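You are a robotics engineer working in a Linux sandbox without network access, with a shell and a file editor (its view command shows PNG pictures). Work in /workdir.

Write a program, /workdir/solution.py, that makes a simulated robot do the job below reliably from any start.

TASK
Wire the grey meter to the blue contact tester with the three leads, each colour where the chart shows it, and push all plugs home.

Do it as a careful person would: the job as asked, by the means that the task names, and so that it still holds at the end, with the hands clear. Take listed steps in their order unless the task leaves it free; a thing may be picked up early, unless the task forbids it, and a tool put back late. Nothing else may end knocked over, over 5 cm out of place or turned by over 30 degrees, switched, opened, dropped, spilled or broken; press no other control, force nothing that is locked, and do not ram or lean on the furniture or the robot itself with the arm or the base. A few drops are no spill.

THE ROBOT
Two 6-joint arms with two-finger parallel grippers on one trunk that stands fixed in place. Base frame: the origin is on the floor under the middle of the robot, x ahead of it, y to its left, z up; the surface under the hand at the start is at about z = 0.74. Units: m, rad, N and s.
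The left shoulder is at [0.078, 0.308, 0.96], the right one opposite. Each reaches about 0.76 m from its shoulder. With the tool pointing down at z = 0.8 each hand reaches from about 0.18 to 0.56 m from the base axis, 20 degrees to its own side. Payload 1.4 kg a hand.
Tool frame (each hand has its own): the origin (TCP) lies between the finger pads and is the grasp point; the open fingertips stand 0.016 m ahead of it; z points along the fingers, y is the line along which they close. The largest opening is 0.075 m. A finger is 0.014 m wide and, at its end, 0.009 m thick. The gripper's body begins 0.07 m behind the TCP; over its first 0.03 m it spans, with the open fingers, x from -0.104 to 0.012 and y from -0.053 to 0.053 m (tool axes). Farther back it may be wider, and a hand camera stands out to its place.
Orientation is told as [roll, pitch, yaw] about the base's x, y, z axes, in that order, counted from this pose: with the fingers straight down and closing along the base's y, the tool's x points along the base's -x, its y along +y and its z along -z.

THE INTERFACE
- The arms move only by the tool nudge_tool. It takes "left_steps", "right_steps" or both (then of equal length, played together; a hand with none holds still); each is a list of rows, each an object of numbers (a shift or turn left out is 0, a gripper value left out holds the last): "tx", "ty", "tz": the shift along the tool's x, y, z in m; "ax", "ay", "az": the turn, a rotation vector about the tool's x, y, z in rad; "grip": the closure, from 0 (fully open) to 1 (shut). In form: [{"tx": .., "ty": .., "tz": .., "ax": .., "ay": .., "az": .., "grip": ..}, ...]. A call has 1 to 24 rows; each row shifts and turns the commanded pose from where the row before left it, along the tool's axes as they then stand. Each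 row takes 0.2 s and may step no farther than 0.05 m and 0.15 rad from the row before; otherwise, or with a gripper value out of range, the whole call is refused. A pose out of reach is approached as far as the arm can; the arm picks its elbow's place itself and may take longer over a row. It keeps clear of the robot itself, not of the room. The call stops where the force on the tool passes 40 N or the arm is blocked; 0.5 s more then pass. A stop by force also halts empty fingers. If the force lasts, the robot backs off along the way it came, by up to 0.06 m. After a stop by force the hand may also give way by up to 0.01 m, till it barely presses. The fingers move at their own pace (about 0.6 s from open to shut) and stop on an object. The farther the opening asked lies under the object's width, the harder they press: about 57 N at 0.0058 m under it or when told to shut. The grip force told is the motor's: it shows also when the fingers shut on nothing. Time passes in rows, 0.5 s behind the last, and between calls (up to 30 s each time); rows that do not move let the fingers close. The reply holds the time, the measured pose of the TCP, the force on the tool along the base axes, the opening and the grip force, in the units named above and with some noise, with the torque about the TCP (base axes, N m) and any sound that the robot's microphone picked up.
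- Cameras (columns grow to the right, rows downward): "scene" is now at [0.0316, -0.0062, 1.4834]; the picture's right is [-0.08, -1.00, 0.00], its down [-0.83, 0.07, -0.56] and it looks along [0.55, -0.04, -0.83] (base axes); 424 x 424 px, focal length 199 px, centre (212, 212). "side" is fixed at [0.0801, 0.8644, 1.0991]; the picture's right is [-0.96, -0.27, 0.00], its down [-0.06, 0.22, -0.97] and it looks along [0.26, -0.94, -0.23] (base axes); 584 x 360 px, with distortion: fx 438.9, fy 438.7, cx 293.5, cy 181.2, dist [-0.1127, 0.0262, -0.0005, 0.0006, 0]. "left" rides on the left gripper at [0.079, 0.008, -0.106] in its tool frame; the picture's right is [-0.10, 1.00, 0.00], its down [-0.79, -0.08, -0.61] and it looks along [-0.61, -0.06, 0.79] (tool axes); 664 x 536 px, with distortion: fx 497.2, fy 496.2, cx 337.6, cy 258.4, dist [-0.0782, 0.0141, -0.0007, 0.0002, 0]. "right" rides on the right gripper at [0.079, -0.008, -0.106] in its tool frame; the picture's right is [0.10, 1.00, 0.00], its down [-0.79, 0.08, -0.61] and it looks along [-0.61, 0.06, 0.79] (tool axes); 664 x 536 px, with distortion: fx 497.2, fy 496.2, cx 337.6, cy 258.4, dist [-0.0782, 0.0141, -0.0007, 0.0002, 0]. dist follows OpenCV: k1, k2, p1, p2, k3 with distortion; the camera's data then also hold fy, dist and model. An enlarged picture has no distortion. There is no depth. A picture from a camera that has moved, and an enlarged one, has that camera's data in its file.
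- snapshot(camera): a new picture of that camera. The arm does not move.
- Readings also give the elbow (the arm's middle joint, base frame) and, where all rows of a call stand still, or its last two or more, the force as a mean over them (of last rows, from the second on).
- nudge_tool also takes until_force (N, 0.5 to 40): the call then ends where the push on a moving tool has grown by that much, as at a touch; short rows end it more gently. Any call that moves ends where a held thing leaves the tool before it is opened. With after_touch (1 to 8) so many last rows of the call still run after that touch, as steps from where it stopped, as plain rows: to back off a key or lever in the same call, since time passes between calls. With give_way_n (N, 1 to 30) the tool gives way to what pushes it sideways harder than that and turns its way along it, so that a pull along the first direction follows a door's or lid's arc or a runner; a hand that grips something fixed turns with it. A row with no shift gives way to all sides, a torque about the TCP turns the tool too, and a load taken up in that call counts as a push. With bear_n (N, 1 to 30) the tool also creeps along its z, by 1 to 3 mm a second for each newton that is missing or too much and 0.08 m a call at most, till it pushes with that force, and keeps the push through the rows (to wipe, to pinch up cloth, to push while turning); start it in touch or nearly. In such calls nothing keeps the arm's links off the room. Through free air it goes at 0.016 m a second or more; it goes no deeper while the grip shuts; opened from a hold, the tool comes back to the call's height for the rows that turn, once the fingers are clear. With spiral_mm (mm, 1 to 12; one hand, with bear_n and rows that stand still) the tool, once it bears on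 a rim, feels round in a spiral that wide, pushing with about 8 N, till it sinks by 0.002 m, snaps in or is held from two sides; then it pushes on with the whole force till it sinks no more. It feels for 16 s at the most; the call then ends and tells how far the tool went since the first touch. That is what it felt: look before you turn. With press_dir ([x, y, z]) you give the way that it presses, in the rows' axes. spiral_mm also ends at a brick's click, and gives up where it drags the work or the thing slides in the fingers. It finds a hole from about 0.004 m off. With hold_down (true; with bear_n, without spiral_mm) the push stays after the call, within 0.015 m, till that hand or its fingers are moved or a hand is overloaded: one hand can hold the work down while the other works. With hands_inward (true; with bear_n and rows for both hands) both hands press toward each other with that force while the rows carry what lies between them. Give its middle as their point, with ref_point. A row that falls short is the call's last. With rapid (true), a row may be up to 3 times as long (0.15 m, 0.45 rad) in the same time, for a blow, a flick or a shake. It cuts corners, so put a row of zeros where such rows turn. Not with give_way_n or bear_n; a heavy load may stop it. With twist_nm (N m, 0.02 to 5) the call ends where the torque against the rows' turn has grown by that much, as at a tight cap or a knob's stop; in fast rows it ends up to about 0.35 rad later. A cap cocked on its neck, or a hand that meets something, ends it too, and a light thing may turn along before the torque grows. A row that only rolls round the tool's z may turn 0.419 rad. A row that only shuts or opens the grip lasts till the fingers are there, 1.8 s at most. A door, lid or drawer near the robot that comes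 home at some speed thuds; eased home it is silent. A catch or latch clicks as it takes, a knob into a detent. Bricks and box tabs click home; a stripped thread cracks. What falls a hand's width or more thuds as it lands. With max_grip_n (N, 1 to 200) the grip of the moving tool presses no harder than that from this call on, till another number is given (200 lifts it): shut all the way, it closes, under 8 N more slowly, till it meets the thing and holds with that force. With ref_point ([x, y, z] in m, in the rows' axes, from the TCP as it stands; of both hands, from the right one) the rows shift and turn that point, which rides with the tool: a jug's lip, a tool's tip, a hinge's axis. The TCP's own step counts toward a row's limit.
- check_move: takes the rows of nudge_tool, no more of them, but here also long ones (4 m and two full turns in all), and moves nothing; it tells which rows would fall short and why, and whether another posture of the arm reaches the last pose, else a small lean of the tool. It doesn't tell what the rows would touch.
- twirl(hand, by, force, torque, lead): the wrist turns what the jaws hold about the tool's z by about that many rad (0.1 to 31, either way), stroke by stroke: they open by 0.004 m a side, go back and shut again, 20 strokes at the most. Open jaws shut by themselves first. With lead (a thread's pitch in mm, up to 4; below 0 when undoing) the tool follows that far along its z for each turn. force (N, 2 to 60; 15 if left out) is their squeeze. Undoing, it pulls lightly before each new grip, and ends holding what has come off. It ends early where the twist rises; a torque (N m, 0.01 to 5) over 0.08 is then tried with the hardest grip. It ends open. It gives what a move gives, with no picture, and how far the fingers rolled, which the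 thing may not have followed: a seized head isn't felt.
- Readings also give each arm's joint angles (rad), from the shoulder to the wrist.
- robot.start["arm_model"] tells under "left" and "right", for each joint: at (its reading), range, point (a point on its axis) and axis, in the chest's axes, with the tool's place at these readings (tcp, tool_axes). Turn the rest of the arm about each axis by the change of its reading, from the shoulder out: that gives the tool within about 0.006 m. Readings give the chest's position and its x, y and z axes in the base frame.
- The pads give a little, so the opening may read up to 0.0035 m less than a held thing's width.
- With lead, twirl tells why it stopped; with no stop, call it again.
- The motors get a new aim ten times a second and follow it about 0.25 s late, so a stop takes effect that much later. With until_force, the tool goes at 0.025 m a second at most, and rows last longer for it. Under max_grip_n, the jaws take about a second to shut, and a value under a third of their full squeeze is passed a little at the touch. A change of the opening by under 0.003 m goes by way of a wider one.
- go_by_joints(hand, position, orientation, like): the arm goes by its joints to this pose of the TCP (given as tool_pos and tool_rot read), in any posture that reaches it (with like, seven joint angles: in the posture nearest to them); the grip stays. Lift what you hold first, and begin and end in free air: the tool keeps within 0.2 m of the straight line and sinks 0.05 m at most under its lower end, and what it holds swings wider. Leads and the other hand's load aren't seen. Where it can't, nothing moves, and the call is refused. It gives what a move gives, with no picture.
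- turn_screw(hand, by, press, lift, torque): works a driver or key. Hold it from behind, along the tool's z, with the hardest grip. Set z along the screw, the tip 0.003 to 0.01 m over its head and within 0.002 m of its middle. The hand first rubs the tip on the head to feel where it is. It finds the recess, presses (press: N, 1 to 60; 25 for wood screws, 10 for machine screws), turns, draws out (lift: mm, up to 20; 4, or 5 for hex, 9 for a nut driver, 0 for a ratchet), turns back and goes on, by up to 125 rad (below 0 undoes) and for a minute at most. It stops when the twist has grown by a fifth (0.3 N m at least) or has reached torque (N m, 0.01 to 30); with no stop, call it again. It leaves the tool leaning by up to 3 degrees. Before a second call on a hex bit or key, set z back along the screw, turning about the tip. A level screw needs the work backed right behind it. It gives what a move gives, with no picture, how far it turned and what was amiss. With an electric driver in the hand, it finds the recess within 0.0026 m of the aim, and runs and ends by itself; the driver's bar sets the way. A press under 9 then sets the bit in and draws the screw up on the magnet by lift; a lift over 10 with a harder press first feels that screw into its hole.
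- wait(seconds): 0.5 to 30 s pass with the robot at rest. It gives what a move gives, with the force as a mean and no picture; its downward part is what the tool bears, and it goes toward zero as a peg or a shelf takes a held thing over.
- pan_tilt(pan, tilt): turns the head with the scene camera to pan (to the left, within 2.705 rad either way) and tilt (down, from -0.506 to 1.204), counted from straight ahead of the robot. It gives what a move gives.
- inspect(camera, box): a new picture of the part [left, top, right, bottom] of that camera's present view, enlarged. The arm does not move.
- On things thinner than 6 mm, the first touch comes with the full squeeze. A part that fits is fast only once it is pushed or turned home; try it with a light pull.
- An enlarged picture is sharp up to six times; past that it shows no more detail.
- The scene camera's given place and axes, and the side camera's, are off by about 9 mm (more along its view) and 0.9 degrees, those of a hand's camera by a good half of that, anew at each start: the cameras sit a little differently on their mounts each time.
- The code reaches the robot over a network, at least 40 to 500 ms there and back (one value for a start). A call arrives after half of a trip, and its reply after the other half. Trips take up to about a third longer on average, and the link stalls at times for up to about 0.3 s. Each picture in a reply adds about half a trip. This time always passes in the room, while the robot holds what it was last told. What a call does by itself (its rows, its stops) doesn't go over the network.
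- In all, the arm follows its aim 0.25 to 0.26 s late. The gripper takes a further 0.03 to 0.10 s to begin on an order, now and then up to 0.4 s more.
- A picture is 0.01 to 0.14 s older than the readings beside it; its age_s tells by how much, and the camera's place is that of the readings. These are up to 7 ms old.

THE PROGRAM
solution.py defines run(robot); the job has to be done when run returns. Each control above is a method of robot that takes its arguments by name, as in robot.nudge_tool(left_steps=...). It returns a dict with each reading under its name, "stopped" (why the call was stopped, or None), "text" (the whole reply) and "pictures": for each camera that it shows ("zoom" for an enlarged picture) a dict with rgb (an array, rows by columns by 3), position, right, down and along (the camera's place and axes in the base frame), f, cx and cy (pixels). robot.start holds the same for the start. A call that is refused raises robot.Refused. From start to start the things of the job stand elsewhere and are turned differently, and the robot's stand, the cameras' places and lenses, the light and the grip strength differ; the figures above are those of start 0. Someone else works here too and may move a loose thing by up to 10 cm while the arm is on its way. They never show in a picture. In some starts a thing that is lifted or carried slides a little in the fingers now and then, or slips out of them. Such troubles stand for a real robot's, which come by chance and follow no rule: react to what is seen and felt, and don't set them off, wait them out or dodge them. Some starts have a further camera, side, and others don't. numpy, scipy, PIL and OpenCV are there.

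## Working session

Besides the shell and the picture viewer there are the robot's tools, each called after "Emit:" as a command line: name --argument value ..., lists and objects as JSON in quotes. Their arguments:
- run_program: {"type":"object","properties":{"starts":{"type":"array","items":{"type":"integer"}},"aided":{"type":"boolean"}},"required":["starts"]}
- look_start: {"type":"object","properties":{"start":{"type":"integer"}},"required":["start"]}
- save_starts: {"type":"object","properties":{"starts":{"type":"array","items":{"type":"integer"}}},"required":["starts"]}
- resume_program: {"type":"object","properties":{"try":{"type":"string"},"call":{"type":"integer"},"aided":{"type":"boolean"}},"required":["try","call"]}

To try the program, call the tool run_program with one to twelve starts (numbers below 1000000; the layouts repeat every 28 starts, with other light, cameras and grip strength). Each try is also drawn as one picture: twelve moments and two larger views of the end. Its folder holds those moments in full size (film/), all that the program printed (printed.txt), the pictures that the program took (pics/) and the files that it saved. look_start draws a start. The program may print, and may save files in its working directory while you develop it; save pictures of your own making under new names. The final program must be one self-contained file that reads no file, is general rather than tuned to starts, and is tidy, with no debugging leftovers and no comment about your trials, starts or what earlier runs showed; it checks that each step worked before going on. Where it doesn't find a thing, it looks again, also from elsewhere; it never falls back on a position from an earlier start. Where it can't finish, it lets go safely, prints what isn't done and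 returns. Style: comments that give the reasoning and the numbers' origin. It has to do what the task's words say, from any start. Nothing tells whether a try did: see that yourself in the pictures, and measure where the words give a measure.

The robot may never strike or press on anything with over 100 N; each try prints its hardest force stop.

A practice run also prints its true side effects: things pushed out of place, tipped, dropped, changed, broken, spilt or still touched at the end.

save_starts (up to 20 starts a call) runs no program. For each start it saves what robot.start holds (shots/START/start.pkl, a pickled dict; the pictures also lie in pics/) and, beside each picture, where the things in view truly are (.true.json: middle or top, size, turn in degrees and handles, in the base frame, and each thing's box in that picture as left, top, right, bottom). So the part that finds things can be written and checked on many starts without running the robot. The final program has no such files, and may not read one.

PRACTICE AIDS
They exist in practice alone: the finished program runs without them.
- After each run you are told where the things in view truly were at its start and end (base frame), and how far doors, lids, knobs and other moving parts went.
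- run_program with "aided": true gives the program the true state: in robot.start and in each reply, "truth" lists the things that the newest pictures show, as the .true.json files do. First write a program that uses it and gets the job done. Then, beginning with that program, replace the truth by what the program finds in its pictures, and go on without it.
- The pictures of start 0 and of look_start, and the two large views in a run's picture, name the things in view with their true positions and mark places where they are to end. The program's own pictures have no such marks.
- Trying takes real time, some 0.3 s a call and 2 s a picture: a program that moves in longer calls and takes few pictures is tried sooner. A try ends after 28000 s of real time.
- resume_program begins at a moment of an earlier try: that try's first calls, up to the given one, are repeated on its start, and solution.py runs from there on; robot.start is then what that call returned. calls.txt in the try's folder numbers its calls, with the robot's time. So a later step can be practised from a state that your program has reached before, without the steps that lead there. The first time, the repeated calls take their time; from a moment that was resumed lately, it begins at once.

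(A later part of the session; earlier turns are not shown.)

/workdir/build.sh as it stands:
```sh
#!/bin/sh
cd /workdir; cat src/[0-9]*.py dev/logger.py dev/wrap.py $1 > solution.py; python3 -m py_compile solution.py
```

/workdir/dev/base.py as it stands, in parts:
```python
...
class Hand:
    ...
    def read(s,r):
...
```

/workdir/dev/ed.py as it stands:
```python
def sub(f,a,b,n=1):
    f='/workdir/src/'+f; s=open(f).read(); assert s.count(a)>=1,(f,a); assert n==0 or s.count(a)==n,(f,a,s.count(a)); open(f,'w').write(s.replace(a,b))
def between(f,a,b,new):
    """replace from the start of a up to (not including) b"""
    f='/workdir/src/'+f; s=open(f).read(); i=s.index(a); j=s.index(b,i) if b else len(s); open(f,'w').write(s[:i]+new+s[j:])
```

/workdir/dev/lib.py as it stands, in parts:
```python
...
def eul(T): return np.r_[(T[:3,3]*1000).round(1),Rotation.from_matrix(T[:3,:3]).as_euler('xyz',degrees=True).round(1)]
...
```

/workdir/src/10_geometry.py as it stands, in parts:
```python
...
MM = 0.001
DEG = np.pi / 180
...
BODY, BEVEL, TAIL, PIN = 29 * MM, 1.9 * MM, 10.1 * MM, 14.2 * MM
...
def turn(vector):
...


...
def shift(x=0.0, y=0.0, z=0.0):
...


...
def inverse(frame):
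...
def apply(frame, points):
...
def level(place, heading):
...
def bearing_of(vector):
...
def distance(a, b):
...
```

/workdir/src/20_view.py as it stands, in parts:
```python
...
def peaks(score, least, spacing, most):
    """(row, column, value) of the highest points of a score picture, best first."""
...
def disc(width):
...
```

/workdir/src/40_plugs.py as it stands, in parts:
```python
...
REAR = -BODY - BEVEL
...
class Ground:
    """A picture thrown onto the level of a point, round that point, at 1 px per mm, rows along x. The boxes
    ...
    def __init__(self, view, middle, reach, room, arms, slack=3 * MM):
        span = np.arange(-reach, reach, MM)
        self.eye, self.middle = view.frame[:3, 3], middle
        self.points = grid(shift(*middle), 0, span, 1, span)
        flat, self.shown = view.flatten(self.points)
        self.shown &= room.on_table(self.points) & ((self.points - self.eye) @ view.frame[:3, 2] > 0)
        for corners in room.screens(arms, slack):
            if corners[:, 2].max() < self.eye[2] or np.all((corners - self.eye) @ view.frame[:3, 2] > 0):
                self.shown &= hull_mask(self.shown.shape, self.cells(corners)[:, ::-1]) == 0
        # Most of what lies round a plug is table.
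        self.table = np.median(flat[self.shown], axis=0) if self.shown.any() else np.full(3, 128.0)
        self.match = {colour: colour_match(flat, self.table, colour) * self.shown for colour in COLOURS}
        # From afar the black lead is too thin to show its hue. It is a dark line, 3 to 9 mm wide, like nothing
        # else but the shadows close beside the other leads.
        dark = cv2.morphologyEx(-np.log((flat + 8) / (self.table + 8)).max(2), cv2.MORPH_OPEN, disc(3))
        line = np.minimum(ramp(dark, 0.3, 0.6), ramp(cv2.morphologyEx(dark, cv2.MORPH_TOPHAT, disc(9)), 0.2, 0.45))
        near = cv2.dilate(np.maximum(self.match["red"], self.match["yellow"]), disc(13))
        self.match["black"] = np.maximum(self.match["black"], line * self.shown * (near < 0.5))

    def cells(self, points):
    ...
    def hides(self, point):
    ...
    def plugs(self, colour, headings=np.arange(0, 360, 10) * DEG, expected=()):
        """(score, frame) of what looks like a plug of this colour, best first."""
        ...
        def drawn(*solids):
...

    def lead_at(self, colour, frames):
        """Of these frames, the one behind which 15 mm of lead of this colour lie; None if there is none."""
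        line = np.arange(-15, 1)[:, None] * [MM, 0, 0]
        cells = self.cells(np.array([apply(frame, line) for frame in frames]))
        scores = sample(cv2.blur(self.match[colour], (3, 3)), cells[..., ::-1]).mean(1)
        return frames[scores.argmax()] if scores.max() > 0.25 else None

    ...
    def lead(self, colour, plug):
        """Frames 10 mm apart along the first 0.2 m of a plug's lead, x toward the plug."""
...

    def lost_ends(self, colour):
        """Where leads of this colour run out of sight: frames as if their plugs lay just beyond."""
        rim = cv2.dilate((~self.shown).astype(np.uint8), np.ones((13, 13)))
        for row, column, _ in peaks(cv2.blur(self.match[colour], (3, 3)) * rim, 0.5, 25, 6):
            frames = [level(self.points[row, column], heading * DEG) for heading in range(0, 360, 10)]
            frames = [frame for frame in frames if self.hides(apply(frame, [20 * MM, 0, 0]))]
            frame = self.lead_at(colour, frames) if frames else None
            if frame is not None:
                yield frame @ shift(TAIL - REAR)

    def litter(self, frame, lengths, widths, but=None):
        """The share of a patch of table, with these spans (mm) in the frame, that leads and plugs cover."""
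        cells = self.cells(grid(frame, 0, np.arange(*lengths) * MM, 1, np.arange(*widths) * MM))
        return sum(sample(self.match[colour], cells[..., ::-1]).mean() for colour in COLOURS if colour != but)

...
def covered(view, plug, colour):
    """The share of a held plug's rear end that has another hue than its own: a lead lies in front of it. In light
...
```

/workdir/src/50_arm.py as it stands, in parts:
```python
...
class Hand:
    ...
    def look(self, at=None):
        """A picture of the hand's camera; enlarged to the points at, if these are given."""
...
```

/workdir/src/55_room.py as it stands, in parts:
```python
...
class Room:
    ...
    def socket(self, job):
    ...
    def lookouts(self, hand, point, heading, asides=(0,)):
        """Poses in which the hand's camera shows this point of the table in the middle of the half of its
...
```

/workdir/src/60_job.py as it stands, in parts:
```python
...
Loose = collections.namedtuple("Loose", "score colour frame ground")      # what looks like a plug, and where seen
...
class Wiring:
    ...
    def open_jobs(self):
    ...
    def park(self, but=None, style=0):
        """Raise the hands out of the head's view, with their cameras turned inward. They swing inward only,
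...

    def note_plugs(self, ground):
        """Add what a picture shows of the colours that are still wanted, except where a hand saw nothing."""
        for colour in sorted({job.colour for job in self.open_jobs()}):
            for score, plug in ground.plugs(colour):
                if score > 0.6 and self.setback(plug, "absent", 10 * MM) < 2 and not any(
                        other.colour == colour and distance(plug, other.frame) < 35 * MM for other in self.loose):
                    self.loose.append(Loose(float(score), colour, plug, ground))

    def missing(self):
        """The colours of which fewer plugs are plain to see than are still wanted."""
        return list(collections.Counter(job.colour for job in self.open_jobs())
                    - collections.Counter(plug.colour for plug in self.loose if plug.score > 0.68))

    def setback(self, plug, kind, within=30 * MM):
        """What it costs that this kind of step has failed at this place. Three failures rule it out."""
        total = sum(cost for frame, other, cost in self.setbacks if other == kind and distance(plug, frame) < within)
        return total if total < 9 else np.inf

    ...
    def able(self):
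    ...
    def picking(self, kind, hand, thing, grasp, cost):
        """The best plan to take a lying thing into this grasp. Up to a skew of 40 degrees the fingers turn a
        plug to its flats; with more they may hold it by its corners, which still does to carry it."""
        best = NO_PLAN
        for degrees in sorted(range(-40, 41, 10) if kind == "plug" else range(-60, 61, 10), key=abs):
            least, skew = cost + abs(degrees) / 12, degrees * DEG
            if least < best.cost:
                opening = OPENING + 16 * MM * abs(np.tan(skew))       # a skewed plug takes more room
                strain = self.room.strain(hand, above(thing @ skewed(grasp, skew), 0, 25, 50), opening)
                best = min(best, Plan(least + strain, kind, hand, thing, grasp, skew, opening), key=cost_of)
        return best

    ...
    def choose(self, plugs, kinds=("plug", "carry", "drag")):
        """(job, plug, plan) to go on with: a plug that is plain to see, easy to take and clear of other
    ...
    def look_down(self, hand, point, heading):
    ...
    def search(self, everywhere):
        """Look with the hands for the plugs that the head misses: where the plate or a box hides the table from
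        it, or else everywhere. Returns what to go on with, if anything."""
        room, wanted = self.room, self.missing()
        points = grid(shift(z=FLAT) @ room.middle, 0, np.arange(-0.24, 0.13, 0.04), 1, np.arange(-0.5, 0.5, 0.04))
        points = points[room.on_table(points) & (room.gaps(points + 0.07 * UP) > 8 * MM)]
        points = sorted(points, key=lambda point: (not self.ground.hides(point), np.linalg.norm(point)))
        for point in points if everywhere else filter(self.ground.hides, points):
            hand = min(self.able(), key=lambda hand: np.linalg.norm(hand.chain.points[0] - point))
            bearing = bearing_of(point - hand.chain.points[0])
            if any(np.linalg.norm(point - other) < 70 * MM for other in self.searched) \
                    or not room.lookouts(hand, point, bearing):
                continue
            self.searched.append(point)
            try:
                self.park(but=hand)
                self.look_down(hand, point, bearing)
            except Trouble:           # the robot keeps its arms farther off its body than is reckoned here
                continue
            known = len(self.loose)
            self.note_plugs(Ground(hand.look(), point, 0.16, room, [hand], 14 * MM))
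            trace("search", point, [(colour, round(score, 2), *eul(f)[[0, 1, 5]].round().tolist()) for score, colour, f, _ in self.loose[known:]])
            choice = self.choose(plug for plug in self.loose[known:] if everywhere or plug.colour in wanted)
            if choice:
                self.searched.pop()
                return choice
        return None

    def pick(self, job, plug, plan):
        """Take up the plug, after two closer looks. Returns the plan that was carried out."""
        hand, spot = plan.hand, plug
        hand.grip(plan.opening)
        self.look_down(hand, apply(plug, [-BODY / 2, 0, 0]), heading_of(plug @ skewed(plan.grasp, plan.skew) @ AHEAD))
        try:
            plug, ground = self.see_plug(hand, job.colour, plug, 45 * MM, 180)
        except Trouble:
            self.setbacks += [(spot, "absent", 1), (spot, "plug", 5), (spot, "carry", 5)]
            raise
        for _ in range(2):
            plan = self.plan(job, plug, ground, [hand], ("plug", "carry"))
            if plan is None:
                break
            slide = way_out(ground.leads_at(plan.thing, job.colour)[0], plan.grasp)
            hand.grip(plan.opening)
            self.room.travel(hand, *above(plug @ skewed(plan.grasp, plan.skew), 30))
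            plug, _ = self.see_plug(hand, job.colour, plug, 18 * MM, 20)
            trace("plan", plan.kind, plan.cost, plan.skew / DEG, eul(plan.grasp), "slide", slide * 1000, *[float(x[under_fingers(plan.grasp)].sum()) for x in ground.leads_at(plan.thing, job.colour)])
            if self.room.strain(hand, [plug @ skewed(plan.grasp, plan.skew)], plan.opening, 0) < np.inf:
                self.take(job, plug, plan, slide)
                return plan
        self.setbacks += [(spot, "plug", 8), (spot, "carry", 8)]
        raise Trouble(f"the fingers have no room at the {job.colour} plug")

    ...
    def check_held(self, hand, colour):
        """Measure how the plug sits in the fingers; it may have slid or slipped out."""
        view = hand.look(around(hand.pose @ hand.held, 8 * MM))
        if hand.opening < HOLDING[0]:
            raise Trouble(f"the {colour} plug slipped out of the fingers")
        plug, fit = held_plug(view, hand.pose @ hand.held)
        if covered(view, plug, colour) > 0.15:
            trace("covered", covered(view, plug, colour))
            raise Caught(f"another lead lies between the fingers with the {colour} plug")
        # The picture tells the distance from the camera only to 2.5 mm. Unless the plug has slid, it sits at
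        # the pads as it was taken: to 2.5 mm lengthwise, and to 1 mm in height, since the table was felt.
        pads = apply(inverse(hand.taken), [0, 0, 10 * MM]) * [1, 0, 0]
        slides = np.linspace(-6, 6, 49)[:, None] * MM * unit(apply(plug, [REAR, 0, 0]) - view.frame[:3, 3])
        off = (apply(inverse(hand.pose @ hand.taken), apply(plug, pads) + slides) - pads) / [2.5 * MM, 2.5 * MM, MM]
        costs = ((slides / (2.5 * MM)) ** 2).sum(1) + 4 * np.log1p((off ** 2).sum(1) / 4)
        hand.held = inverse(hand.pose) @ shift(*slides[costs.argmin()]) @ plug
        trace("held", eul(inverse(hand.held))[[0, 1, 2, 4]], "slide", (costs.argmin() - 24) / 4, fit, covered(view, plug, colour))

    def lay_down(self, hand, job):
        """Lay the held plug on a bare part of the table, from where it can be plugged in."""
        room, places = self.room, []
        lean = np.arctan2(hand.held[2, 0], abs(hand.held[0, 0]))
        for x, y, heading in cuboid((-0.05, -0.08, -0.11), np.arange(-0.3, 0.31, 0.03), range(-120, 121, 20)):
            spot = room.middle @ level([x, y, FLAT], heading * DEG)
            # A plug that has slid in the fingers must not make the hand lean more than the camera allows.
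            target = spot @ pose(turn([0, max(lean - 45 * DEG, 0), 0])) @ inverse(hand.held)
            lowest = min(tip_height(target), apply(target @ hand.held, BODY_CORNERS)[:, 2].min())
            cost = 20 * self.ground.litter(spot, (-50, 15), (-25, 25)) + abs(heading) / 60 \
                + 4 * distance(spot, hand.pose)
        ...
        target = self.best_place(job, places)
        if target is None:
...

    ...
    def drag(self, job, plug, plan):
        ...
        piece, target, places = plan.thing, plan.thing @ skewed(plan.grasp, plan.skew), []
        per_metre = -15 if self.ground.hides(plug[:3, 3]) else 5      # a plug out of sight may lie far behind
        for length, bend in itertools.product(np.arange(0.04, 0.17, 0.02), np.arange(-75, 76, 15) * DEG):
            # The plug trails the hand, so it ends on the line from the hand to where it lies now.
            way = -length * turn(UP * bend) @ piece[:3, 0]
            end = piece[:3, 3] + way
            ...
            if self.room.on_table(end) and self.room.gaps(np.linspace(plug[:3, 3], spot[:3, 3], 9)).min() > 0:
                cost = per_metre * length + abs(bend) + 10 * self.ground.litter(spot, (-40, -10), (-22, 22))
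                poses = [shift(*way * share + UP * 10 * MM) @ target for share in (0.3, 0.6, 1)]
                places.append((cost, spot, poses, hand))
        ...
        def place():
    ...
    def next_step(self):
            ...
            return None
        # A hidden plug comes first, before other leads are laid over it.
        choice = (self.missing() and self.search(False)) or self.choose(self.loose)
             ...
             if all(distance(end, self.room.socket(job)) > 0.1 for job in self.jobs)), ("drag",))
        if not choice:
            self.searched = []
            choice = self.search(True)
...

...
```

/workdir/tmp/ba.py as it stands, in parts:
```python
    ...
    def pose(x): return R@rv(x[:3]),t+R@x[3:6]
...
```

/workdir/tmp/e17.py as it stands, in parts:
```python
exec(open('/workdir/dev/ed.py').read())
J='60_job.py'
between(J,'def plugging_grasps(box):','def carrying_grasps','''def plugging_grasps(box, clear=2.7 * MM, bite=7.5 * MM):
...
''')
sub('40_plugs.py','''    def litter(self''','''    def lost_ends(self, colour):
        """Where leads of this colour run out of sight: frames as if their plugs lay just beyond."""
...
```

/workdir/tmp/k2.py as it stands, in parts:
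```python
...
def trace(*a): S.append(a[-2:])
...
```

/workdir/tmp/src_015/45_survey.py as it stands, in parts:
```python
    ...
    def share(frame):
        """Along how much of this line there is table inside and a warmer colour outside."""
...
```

```bash
cd /workdir && python3 tmp/c.py 026_start176 280-296 | cut -c1-260; cat tmp/v.py; cat src/10_geometry.py | sed -n 1,60p
```

```text
280 l 1  [242.6 471.4 756.6] F [-1.2, 0.0, 3.7] op 25.8 0.0  
281 l 1  [242.9 471.  756.4] F [-1.9, -0.9, 5.3] op 25.7 0.0  
282 l 1  [242.5 471.3 756.6] F [-1.0, 1.3, 2.6] op 25.8 0.3  
283 l 1 grip 0.0 [243.5 472.6 756.7] F [-0.2, 1.2, 1.3] op 11.9 56.1  
284 l 4 lim [244.  472.2 802. ] F [-0.1, 1.0, -0.8] op 11.9 55.8  
285 l 4 lim [244.7 474.4 888.2] F [-0.4, 0.0, -1.2] op 11.9 56.1  
286 l 24 lim [255.2 425.3 873.9] F [1.2, 0.6, 0.3] op 11.9 55.9  
287 l 4 lim [277.4 420.2 887.5] F [-1.5, 0.5, 0.2] op 11.9 55.8  
288 l 5 lim [277.8 420.7 790.1] F [-0.5, -0.8, 1.1] op 11.9 56.4  
289 l 3  [278.5 421.7 769.5] F [1.3, 0.0, 1.2] op 11.9 55.7  
290 l 2 lim [280.6 424.6 764.5] F [0.2, -0.7, -0.6] op 11.9 55.8 stopped in row 2 (left hand): the force on the tool passed its limit a 
291 l 2 lim [279.5 424.  807.5] F [-1.4, -0.5, 1.3] op 11.9 55.8  
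292 l 1 lim [277.  420.5 790.2] F [0.6, -0.6, -0.3] op 11.9 56.6  
293 l 3  [278.8 420.  768.1] F [-0.6, 0.1, 0.8] op 11.9 55.8  
294 l 2 lim [281.1 423.2 764.4] F [0.3, -0.7, -0.8] op 11.9 56.1 stopped in row 2 (left hand): the force on the tool passed its limit a 
295 l 5 lim [279.8 423.  887.5] F [-0.1, -0.7, -1.8] op 11.9 55.8  
296 l 24 lim [229.7 455.9 871.6] F [0.1, 2.2, -0.2] op 11.9 55.9  
import sys; sys.path.insert(0,'dev')
from load import *
log=load(sys.argv[1]); tags=sys.argv[2].split(','); cols=int(sys.argv[3]); w=int(sys.argv[4])
ims=[];lab=[]
for i,(n,kw,r,tag) in enumerate(log):
    if (tag in tags or 'all' in tags or str(i) in tags) and r['pictures'] and i>0:
        for c,p in r['pictures'].items(): ims.append(p['rgb']); lab.append(f'{i} {kw.get("camera")} {tag}')
print(lab)
mont(ims,cols,w,labels=lab)
import collections
import contextlib
import itertools

import cv2
import numpy as np
from numpy.lib.stride_tricks import sliding_window_view
from scipy.ndimage import gaussian_filter1d, map_coordinates, maximum_filter1d
from scipy.optimize import least_squares
from scipy.spatial import ConvexHull
from scipy.spatial.transform import Rotation

MM = 0.001
DEG = np.pi / 180
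UP = np.array([0.0, 0.0, 1.0])
TABLE = 0.74                          # height of the work surface, from the robot's description
TABLE_WIDTH = 0.78                    # measured in pictures

COLOURS = ("red", "yellow", "black")

# The boxes' make, measured in pictures. A box's frame lies in the middle of its row of sockets:
# x into the box, y to the left, z up.
PITCH = 44 * MM
SOCKET_Y = np.array([1.5, 0.5, -0.5, -1.5]) * PITCH       # left to right, as on the chart
SOCKET_Z = TABLE + 47 * MM
RING = 8.4 * MM                       # radius of the dark disc round each hole
BOX_HALF_WIDTH, BOX_DEPTH = 100 * MM, 130 * MM
BOX_TOP = {"meter": 70 * MM, "tester": 33 * MM}           # above the sockets
PLATE = ((-0.08, 0.164), (-0.433, 0.433), (0.805, 0.856))  # the robot's own stand, base frame

# The plugs' make. A plug's frame lies on its axis at the front of its body, x along the pin.
FLAT = 6.7 * MM                       # half the width of the eight-sided body
BODY, BEVEL, TAIL, PIN = 29 * MM, 1.9 * MM, 10.1 * MM, 14.2 * MM
BEVEL_FLAT, TAIL_RADII, CABLE = 5.55 * MM, (4.35 * MM, 2.95 * MM), 2.1 * MM


# ---------------------------------------------------------------- poses (4 x 4 matrices)

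def turn(vector):
    return cv2.Rodrigues(np.asarray(vector, float))[0]


def turn_of(matrix):
    return Rotation.from_matrix(matrix).as_rotvec()


def pose(rotation=np.eye(3), place=(0, 0, 0)):
    result = np.eye(4)
    result[:3, :3], result[:3, 3] = rotation, place
    return result


def shift(x=0.0, y=0.0, z=0.0):
    return pose(place=(x, y, z))


def twist(six):
    """The pose of a rotation vector followed by a shift."""
    return pose(turn(six[:3]), six[3:6])
```

```bash
cd /workdir && grep -H "STOP.*40 N" runs/0{19,2}*/trace.txt | cut -c1-140; echo; grep -h "PRINT" runs/02[3-6]*/trace.txt | sed -E 's/^\[[0-9]+\] //; s/(red|yellow|black)/C/; s/(left|right)/S/g' | grep -v -E "is home|snapped into" | cut -c1-110 | sort | uniq -c | sort -rn
```

```text
runs/019_start32/trace.txt:[571] STOP stopped in row 8 (right hand): the force on the tool passed its limit at 40 N (the readings are from a
runs/019_start32/trace.txt:[576] STOP stopped in row 2 (right hand): the force on the tool passed its limit at 40 N (the readings are from a
runs/019_start32/trace.txt:[577] STOP stopped in row 5 (right hand): the force on the tool passed its limit at 40 N (the readings are from a
runs/023_start132/trace.txt:[460] STOP stopped in row 1 (right hand): the force on the tool passed its limit at 40 N (the readings are from 
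runs/026_start176/trace.txt:[290] STOP stopped in row 2 (left hand): the force on the tool passed its limit at 40 N (the readings are from a
runs/026_start176/trace.txt:[294] STOP stopped in row 2 (left hand): the force on the tool passed its limit at 40 N (the readings are from a

     37 PRINT Trying again: the S hand cannot look there.
     13 PRINT Trying again: something holds the S hand.
     10 PRINT Laying the plug down did not work: something holds the S hand.
      8 PRINT Trying again: the hand's camera does not show the C plug.
      5 PRINT Trying again: the C plug slipped out of the fingers.
      3 PRINT Trying again: the fingers have no room at the C plug.
      3 PRINT Trying again: the C plug does not go home.
      3 PRINT Trying again: another lead lies between the fingers with the C plug.
      3 PRINT Not done: the C plug is not home in the tester's socket 1.
      2 PRINT Trying again: the C plug cannot go in as it is held.
      2 PRINT Not done: the C plug is not home in the tester's socket 4.
      1 PRINT Trying again: there is no room to draw the C lead.
      1 PRINT Trying again: the hand finds no place to take the C lead.
      1 PRINT Trying again: the fingers do not have the C lead alone.
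      1 PRINT Trying again: the fingers did not get the C plug.
      1 PRINT Trying again: the fingers came down on something beside the C plug.
      1 PRINT Trying again: the S hand has lost its hold.
      1 PRINT Trying again: the S arm was stopped (stopped in row 2 (S hand): the force on the tool passed its limit a
      1 PRINT Not done: the C plug is not home in the tester's socket 2.
      1 PRINT Not done: the C plug is not home in the meter's socket 4.
      1 PRINT Not done: the C plug is not home in the meter's socket 2.
      1 PRINT Not done: the C plug is not home in the meter's socket 1.
      1 PRINT Laying the plug down did not work: the S arm was stopped (stopped in row 2 (S hand): the force on the to
```

```bash
cd /workdir && cp -r src tmp/src_026 && python3 - <<'E'
exec(open('/workdir/dev/ed.py').read())
# --- black lines along the boxes' feet
sub('40_plugs.py','''        # From afar the black lead is too thin to show its hue. It is a dark line, 3 to 9 mm wide, like nothing
        # else but the shadows close beside the other leads.
''','''        # From afar the black lead is too thin to show its hue. It is a dark line, 3 to 9 mm wide, like nothing
        # else but the shadows close beside the other leads and at the boxes' feet.
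''')
sub('40_plugs.py','''        near = cv2.dilate(np.maximum(self.match["red"], self.match["yellow"]), disc(13))
        self.match["black"] = np.maximum(self.match["black"], line * self.shown * (near < 0.5))
''','''        near = cv2.dilate(np.maximum(self.match["red"], self.match["yellow"]) + ~self.shown, disc(13))
        self.match["black"] = np.maximum(self.match["black"], line * (near < 0.5))
''')
sub('40_plugs.py','''    def lead_at(self, colour, frames):
        """Of these frames, the one behind which 15 mm of lead of this colour lie; None if there is none."""
''','''    def lead_at(self, colour, frames, least=0.25):
        """Of these frames, the one behind which 15 mm of lead of this colour lie; None if none shows this share."""
''')
sub('40_plugs.py','if scores.max() > 0.25 else None','if scores.max() > least else None')
between('40_plugs.py','    def lost_ends(','    def litter(','''    def lost_ends(self, colour):
        """Where leads of this colour run out of sight: frames as if their plugs lay just beyond. The last 25 mm
        may be lost under another lead."""
        rim = cv2.dilate((~self.shown).astype(np.uint8), disc(51))
        for row, column, _ in peaks(cv2.blur(self.match[colour], (3, 3)) * rim, 0.5, 25, 12):
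            frames = [level(self.points[row, column], heading * DEG) for heading in range(0, 360, 10)]
            frames = [frame for frame in frames if self.hides(apply(frame, [TAIL - REAR, 0, 0]))]
            frame = self.lead_at(colour, frames, 0.6) if frames else None
            if frame is not None:
                yield frame @ shift(TAIL - REAR)

''')
# --- notes and search
between('60_job.py','    def note_plugs(','    def setback(','''    def note_plugs(self, ground):
        """Add what a picture shows of the colours that are still wanted, except where a hand saw nothing. A whole
        plug scores 0.7 to 1, one that is half hidden about 0.5, and so may other things: these are returned."""
        doubtful = []
        for colour in sorted({job.colour for job in self.open_jobs()}):
            for score, plug in ground.plugs(colour):
                if self.setback(plug, "absent", 10 * MM) < 2 and not any(
                        other.colour == colour and distance(plug, other.frame) < 35 * MM for other in self.loose):
                    (self.loose if score > 0.6 else doubtful).append(Loose(float(score), colour, plug, ground))
        return doubtful

    def missing(self, least=0.68):
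        """The colours of which fewer plugs show with this score than are still wanted."""
        return list(collections.Counter(job.colour for job in self.open_jobs())
                    - collections.Counter(plug.colour for plug in self.loose if plug.score > least))

''')
between('60_job.py','        for point in points if everywhere else filter','    def pick(','''        queue = [(point, 70 * MM) for point in points if everywhere or self.ground.hides(point)]
        while queue:
            point, apart = queue.pop(0)
            hand = min(self.able(), key=lambda hand: np.linalg.norm(hand.chain.points[0] - point))
            bearing = bearing_of(point - hand.chain.points[0])
            if any(np.linalg.norm(point - other) < apart for other in self.searched) \\
                    or not room.lookouts(hand, point, bearing):
                continue
            self.searched.append(point)
            try:
                self.park(but=hand)
                self.look_down(hand, point, bearing)
            except Trouble:           # the robot keeps its arms farther off its body than is reckoned here
                continue
            known = len(self.loose)
            doubtful = self.note_plugs(Ground(hand.look(), point, 0.16, room, [hand], 14 * MM))
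            trace("search", point * 1000, [(colour, round(score, 2), *eul(f)[[0, 1, 5]].round().tolist()) for score, colour, f, _ in self.loose[known:] + doubtful])
            choice = self.choose(plug for plug in self.loose[known:] if everywhere or plug.colour in wanted)
            if choice:
                self.searched.pop()
                return choice
            # What may be part of a plug gets a look of its own.
            queue[:0] = [(apply(plug.frame, [-BODY / 2, 0, 0]), 15 * MM) for plug in doubtful if plug.colour in wanted]
        return None

    def by_lead(self, colours):
        """What to go on with in order to draw a plug of these colours out by its lead, from where that runs out
        of the head's sight; None if there is no such place. The leads of seated plugs do so at their sockets."""
        return self.choose((Loose(0.75, colour, end, self.ground) for colour in colours
                            for end in self.ground.lost_ends(colour)
                            if all(distance(end, self.room.socket(job)) > 0.1 for job in self.jobs)), ("drag",))

''')
between('60_job.py','        # A hidden plug comes first','        if not choice:\n            self.searched','''        # A hidden plug comes first, before other leads are laid over it. If no hand gets at it, its lead is drawn.
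        unseen = self.missing(0)
        choice = (self.missing() and self.search(False)) or self.by_lead(unseen) or self.choose(self.loose) \\
            or self.by_lead({job.colour for job in self.open_jobs()})
''')
# --- no pull on a lead's seated end
sub('60_job.py','''        per_metre = -15 if self.ground.hides(plug[:3, 3]) else 5      # a plug out of sight may lie far behind
''','''        per_metre = -15 if self.ground.hides(plug[:3, 3]) else 5      # a plug out of sight may lie far behind
        # Where the lead's other end is plugged in, the lead may have no slack toward it.
        fixed = [self.room.socket(other) for other in self.room.seated if other.colour == job.colour]
''')
sub('60_job.py','''                cost = per_metre * length + abs(bend) + 10 * self.ground.litter(spot, (-40, -10), (-22, 22))
''','''                cost = per_metre * length + abs(bend) + 10 * self.ground.litter(spot, (-40, -10), (-22, 22)) \\
                    + sum(100 * max(distance(shift(*end), other) - distance(piece, other) - 20 * MM, 0)
                          for other in fixed)
''')
sub('60_job.py','range(-60, 61, 10)','range(-50, 51, 10)')
sub('60_job.py','if covered(view, plug, colour) > 0.15:','if covered(view, plug, colour) > 0.25:          # mirroring makes up to 0.2, a lead 0.3 or more')
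sub('60_job.py','''            # A plug that has slid in the fingers must not make the hand lean more than the camera allows.
            target = spot @ pose(turn([0, max(lean - 45 * DEG, 0), 0])) @ inverse(hand.held)
''','''            # At a lean of 45 degrees the camera clears the table by only 14 mm, which 6 degrees of play use up.
            target = spot @ pose(turn([0, max(lean - 38 * DEG, 0), 0])) @ inverse(hand.held)
''')
E
sed -i 's/for end in g.lost_ends(.black.):/for end in [e for e in g.lost_ends("black") if all(distance(e,room.socket(j))>0.1 for j in JOBS)]:/' tmp/e.py; python3 tmp/e.py
```

```text
026_start216 22 [ 187.1 -349.6 -130. ] 19 8.7
026_start216 22 [ 191.9 -313.3 -160. ] 19 8.4
026_start216 385 [ 186.1 -328.4 -170. ] 19 8.8
026_start188 20 [ 187.3 -354.4 -130. ] 19 8.7
026_start188 20 [ 195.2 -324.5 -150. ] 19 8.4
026_start188 494 [ 173.3 -346.1 -170. ] 19 8.9
026_start188 522 [ 182.3 -343.3 -140. ] 19 8.6
```

View /workdir/tmp/a.png

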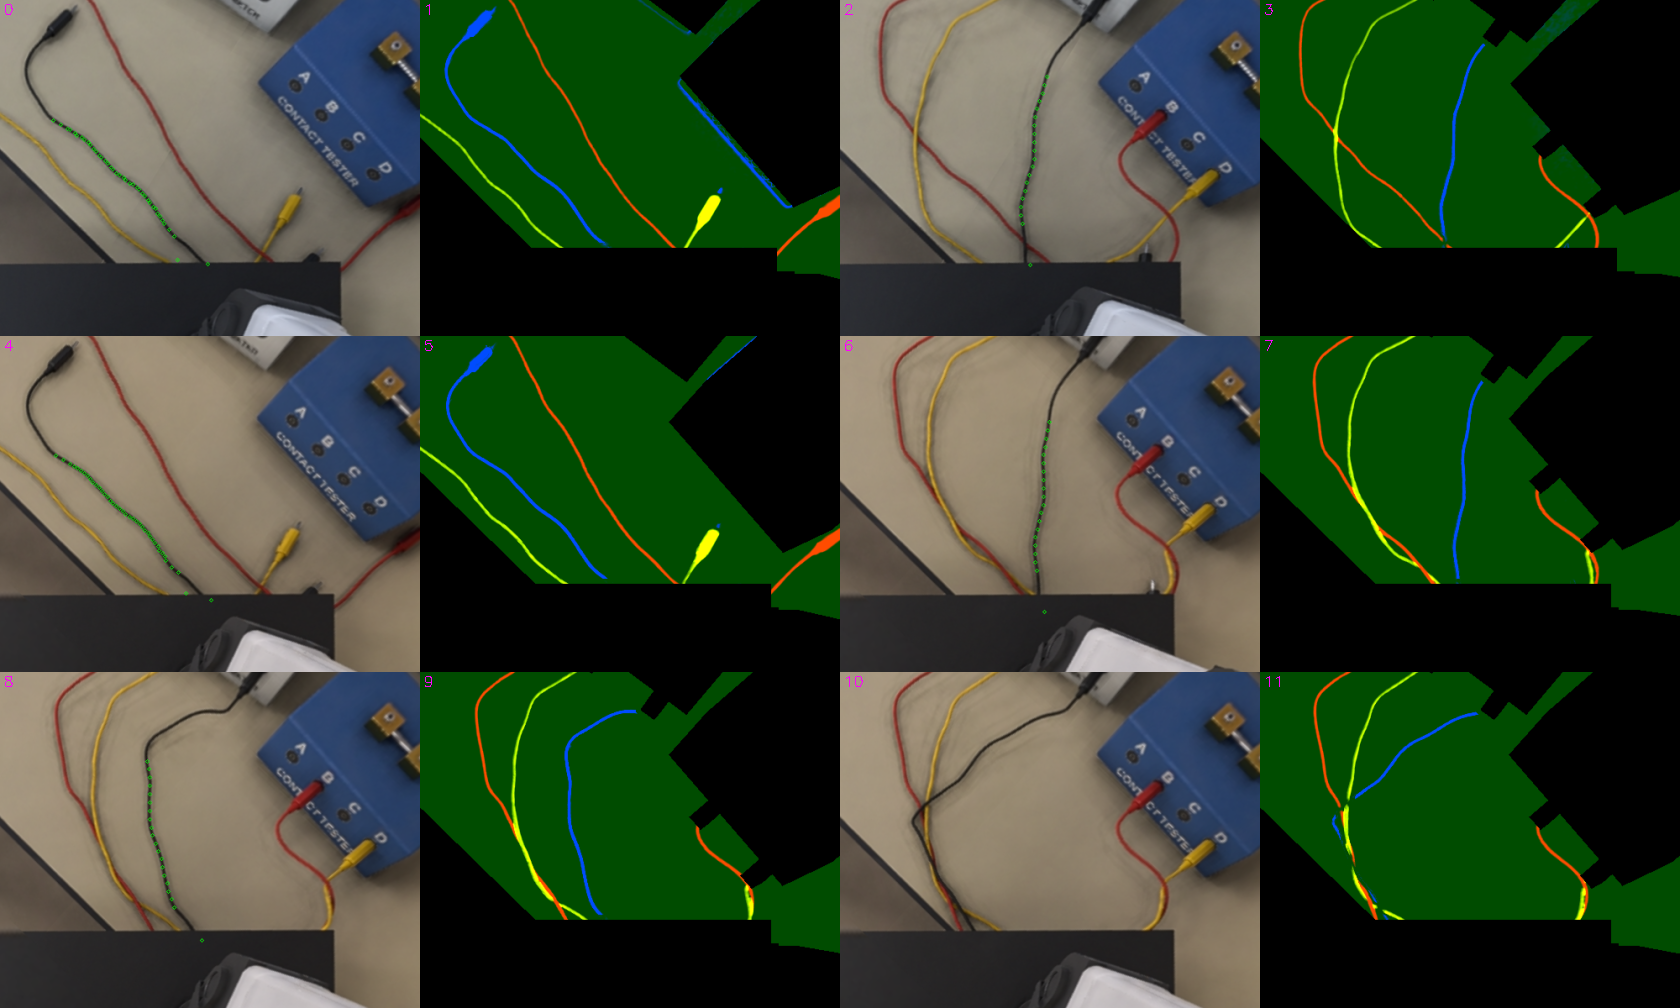

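```bash
cd /workdir && python3 - <<'E'
exec(open('/workdir/dev/ed.py').read())
sub('60_job.py','''            if choice:
                self.searched.pop()
                return choice
''','''            if choice:                # the plug may stay there, so that place is to be searched again
                self.searched = [other for other in self.searched if np.linalg.norm(point - other) > 0.1]
                return choice
''')
E
./build.sh
```

```text
(no output)
```

Emit:
run_program --starts '[244,272,300]'

```text
start 244: the program ran to its end; ended at 975 s after 505 calls; force stops 0; side effects: none; picture: runs/027_start244/film.png
truly, at the start (base frame, m): black test lead middle [0.278, -0.267, 0.743]; black plug middle [0.474, -0.175, 0.747], turned -135.0 degrees; black plug middle [0.184, -0.464, 0.747], turned -135.0 degrees; yellow test lead middle [0.305, -0.194, 0.742]; yellow plug middle [0.549, -0.048, 0.747], turned -118.0 degrees; yellow plug middle [0.252, -0.444, 0.747], turned -121.0 degrees; red test lead middle [0.384, -0.313, 0.744]; red plug middle [0.722, -0.23, 0.747], turned -142.0 degrees; blue contact tester middle [0.368, -0.521, 0.789], turned -139.0 degrees; grey meter middle [0.569, -0.381, 0.798], turned -127.0 degrees
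truly, at the end (base frame, m): black test lead middle [0.308, -0.325, 0.764]; black plug middle [0.466, -0.386, 0.787], turned -127.0 degrees; black plug middle [0.366, -0.418, 0.787], turned -139.0 degrees; yellow test lead middle [0.28, -0.305, 0.756]; yellow plug middle [0.519, -0.316, 0.787], turned -127.0 degrees; yellow plug middle [0.267, -0.504, 0.787], turned -139.0 degrees; red test lead middle [0.303, -0.315, 0.765]; red plug middle [0.545, -0.28, 0.787], turned -127.0 degrees; red plug middle [0.333, -0.447, 0.787], turned -139.0 degrees
seated 6 cpu 282

start 272: the program ran to its end; ended at 1481 s after 839 calls; force stops 0; side effects: none; picture: runs/027_start272/film.png
truly, at the start (base frame, m): black test lead middle [0.278, -0.267, 0.743]; black plug middle [0.474, -0.175, 0.747], turned -135.0 degrees; black plug middle [0.184, -0.464, 0.747], turned -135.0 degrees; yellow test lead middle [0.305, -0.194, 0.742]; yellow plug middle [0.549, -0.048, 0.747], turned -118.0 degrees; yellow plug middle [0.252, -0.444, 0.747], turned -121.0 degrees; red test lead middle [0.384, -0.313, 0.744]; red plug middle [0.722, -0.23, 0.747], turned -142.0 degrees; red plug middle [0.255, -0.592, 0.747], turned -142.0 degrees; blue contact tester middle [0.368, -0.521, 0.789], turned -139.0 degrees; grey meter middle [0.569, -0.381, 0.798], turned -127.0 degrees
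truly, at the end (base frame, m): black test lead middle [0.336, -0.291, 0.761]; black plug middle [0.466, -0.385, 0.787], turned -127.0 degrees; black plug middle [0.365, -0.42, 0.787], turned -138.0 degrees; yellow test lead middle [0.305, -0.284, 0.759]; yellow plug middle [0.519, -0.316, 0.787], turned -127.0 degrees; yellow plug middle [0.267, -0.507, 0.787], turned -139.0 degrees; red test lead middle [0.34, -0.268, 0.758]; red plug middle [0.545, -0.28, 0.787], turned -127.0 degrees; red plug middle [0.331, -0.448, 0.787], turned -138.0 degrees
Trying again: the fingers have no room at the black plug.
Trying again: the right arm was stopped (out of reach).
Laying the plug down did not work: the right arm was stopped (out of reach).
Trying again: another lead lies between the fingers with the yellow plug.
seated 6 cpu 510

start 300: the program ran to its end; ended at 1199 s after 653 calls; force stops 0; side effects: none; picture: runs/027_start300/film.png
truly, at the start (base frame, m): black test lead middle [0.278, -0.267, 0.743]; black plug middle [0.474, -0.175, 0.747], turned -135.0 degrees; black plug middle [0.184, -0.464, 0.747], turned -135.0 degrees; yellow test lead middle [0.305, -0.194, 0.742]; yellow plug middle [0.549, -0.048, 0.747], turned -118.0 degrees; yellow plug middle [0.252, -0.444, 0.747], turned -121.0 degrees; red test lead middle [0.384, -0.313, 0.744]; red plug middle [0.722, -0.23, 0.747], turned -142.0 degrees; blue contact tester middle [0.368, -0.521, 0.789], turned -139.0 degrees; grey meter middle [0.569, -0.381, 0.798], turned -127.0 degrees
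truly, at the end (base frame, m): black test lead middle [0.361, -0.28, 0.761]; black plug middle [0.466, -0.386, 0.787], turned -127.0 degrees; black plug middle [0.366, -0.418, 0.787], turned -139.0 degrees; yellow test lead middle [0.288, -0.288, 0.758]; yellow plug middle [0.519, -0.315, 0.787], turned -127.0 degrees; yellow plug middle [0.267, -0.504, 0.787], turned -139.0 degrees; red test lead middle [0.335, -0.256, 0.753]; red plug middle [0.545, -0.281, 0.787], turned -127.0 degrees; red plug middle [0.333, -0.447, 0.787], turned -139.0 degrees
Trying again: the hand's camera does not show the black plug.
Trying again: the hand's camera does not show the black plug.
Trying again: the hand's camera does not show the black plug.
Trying again: another lead lies between the fingers with the black plug.
Trying again: the fingers have no room at the red plug.
seated 6 cpu 430
```

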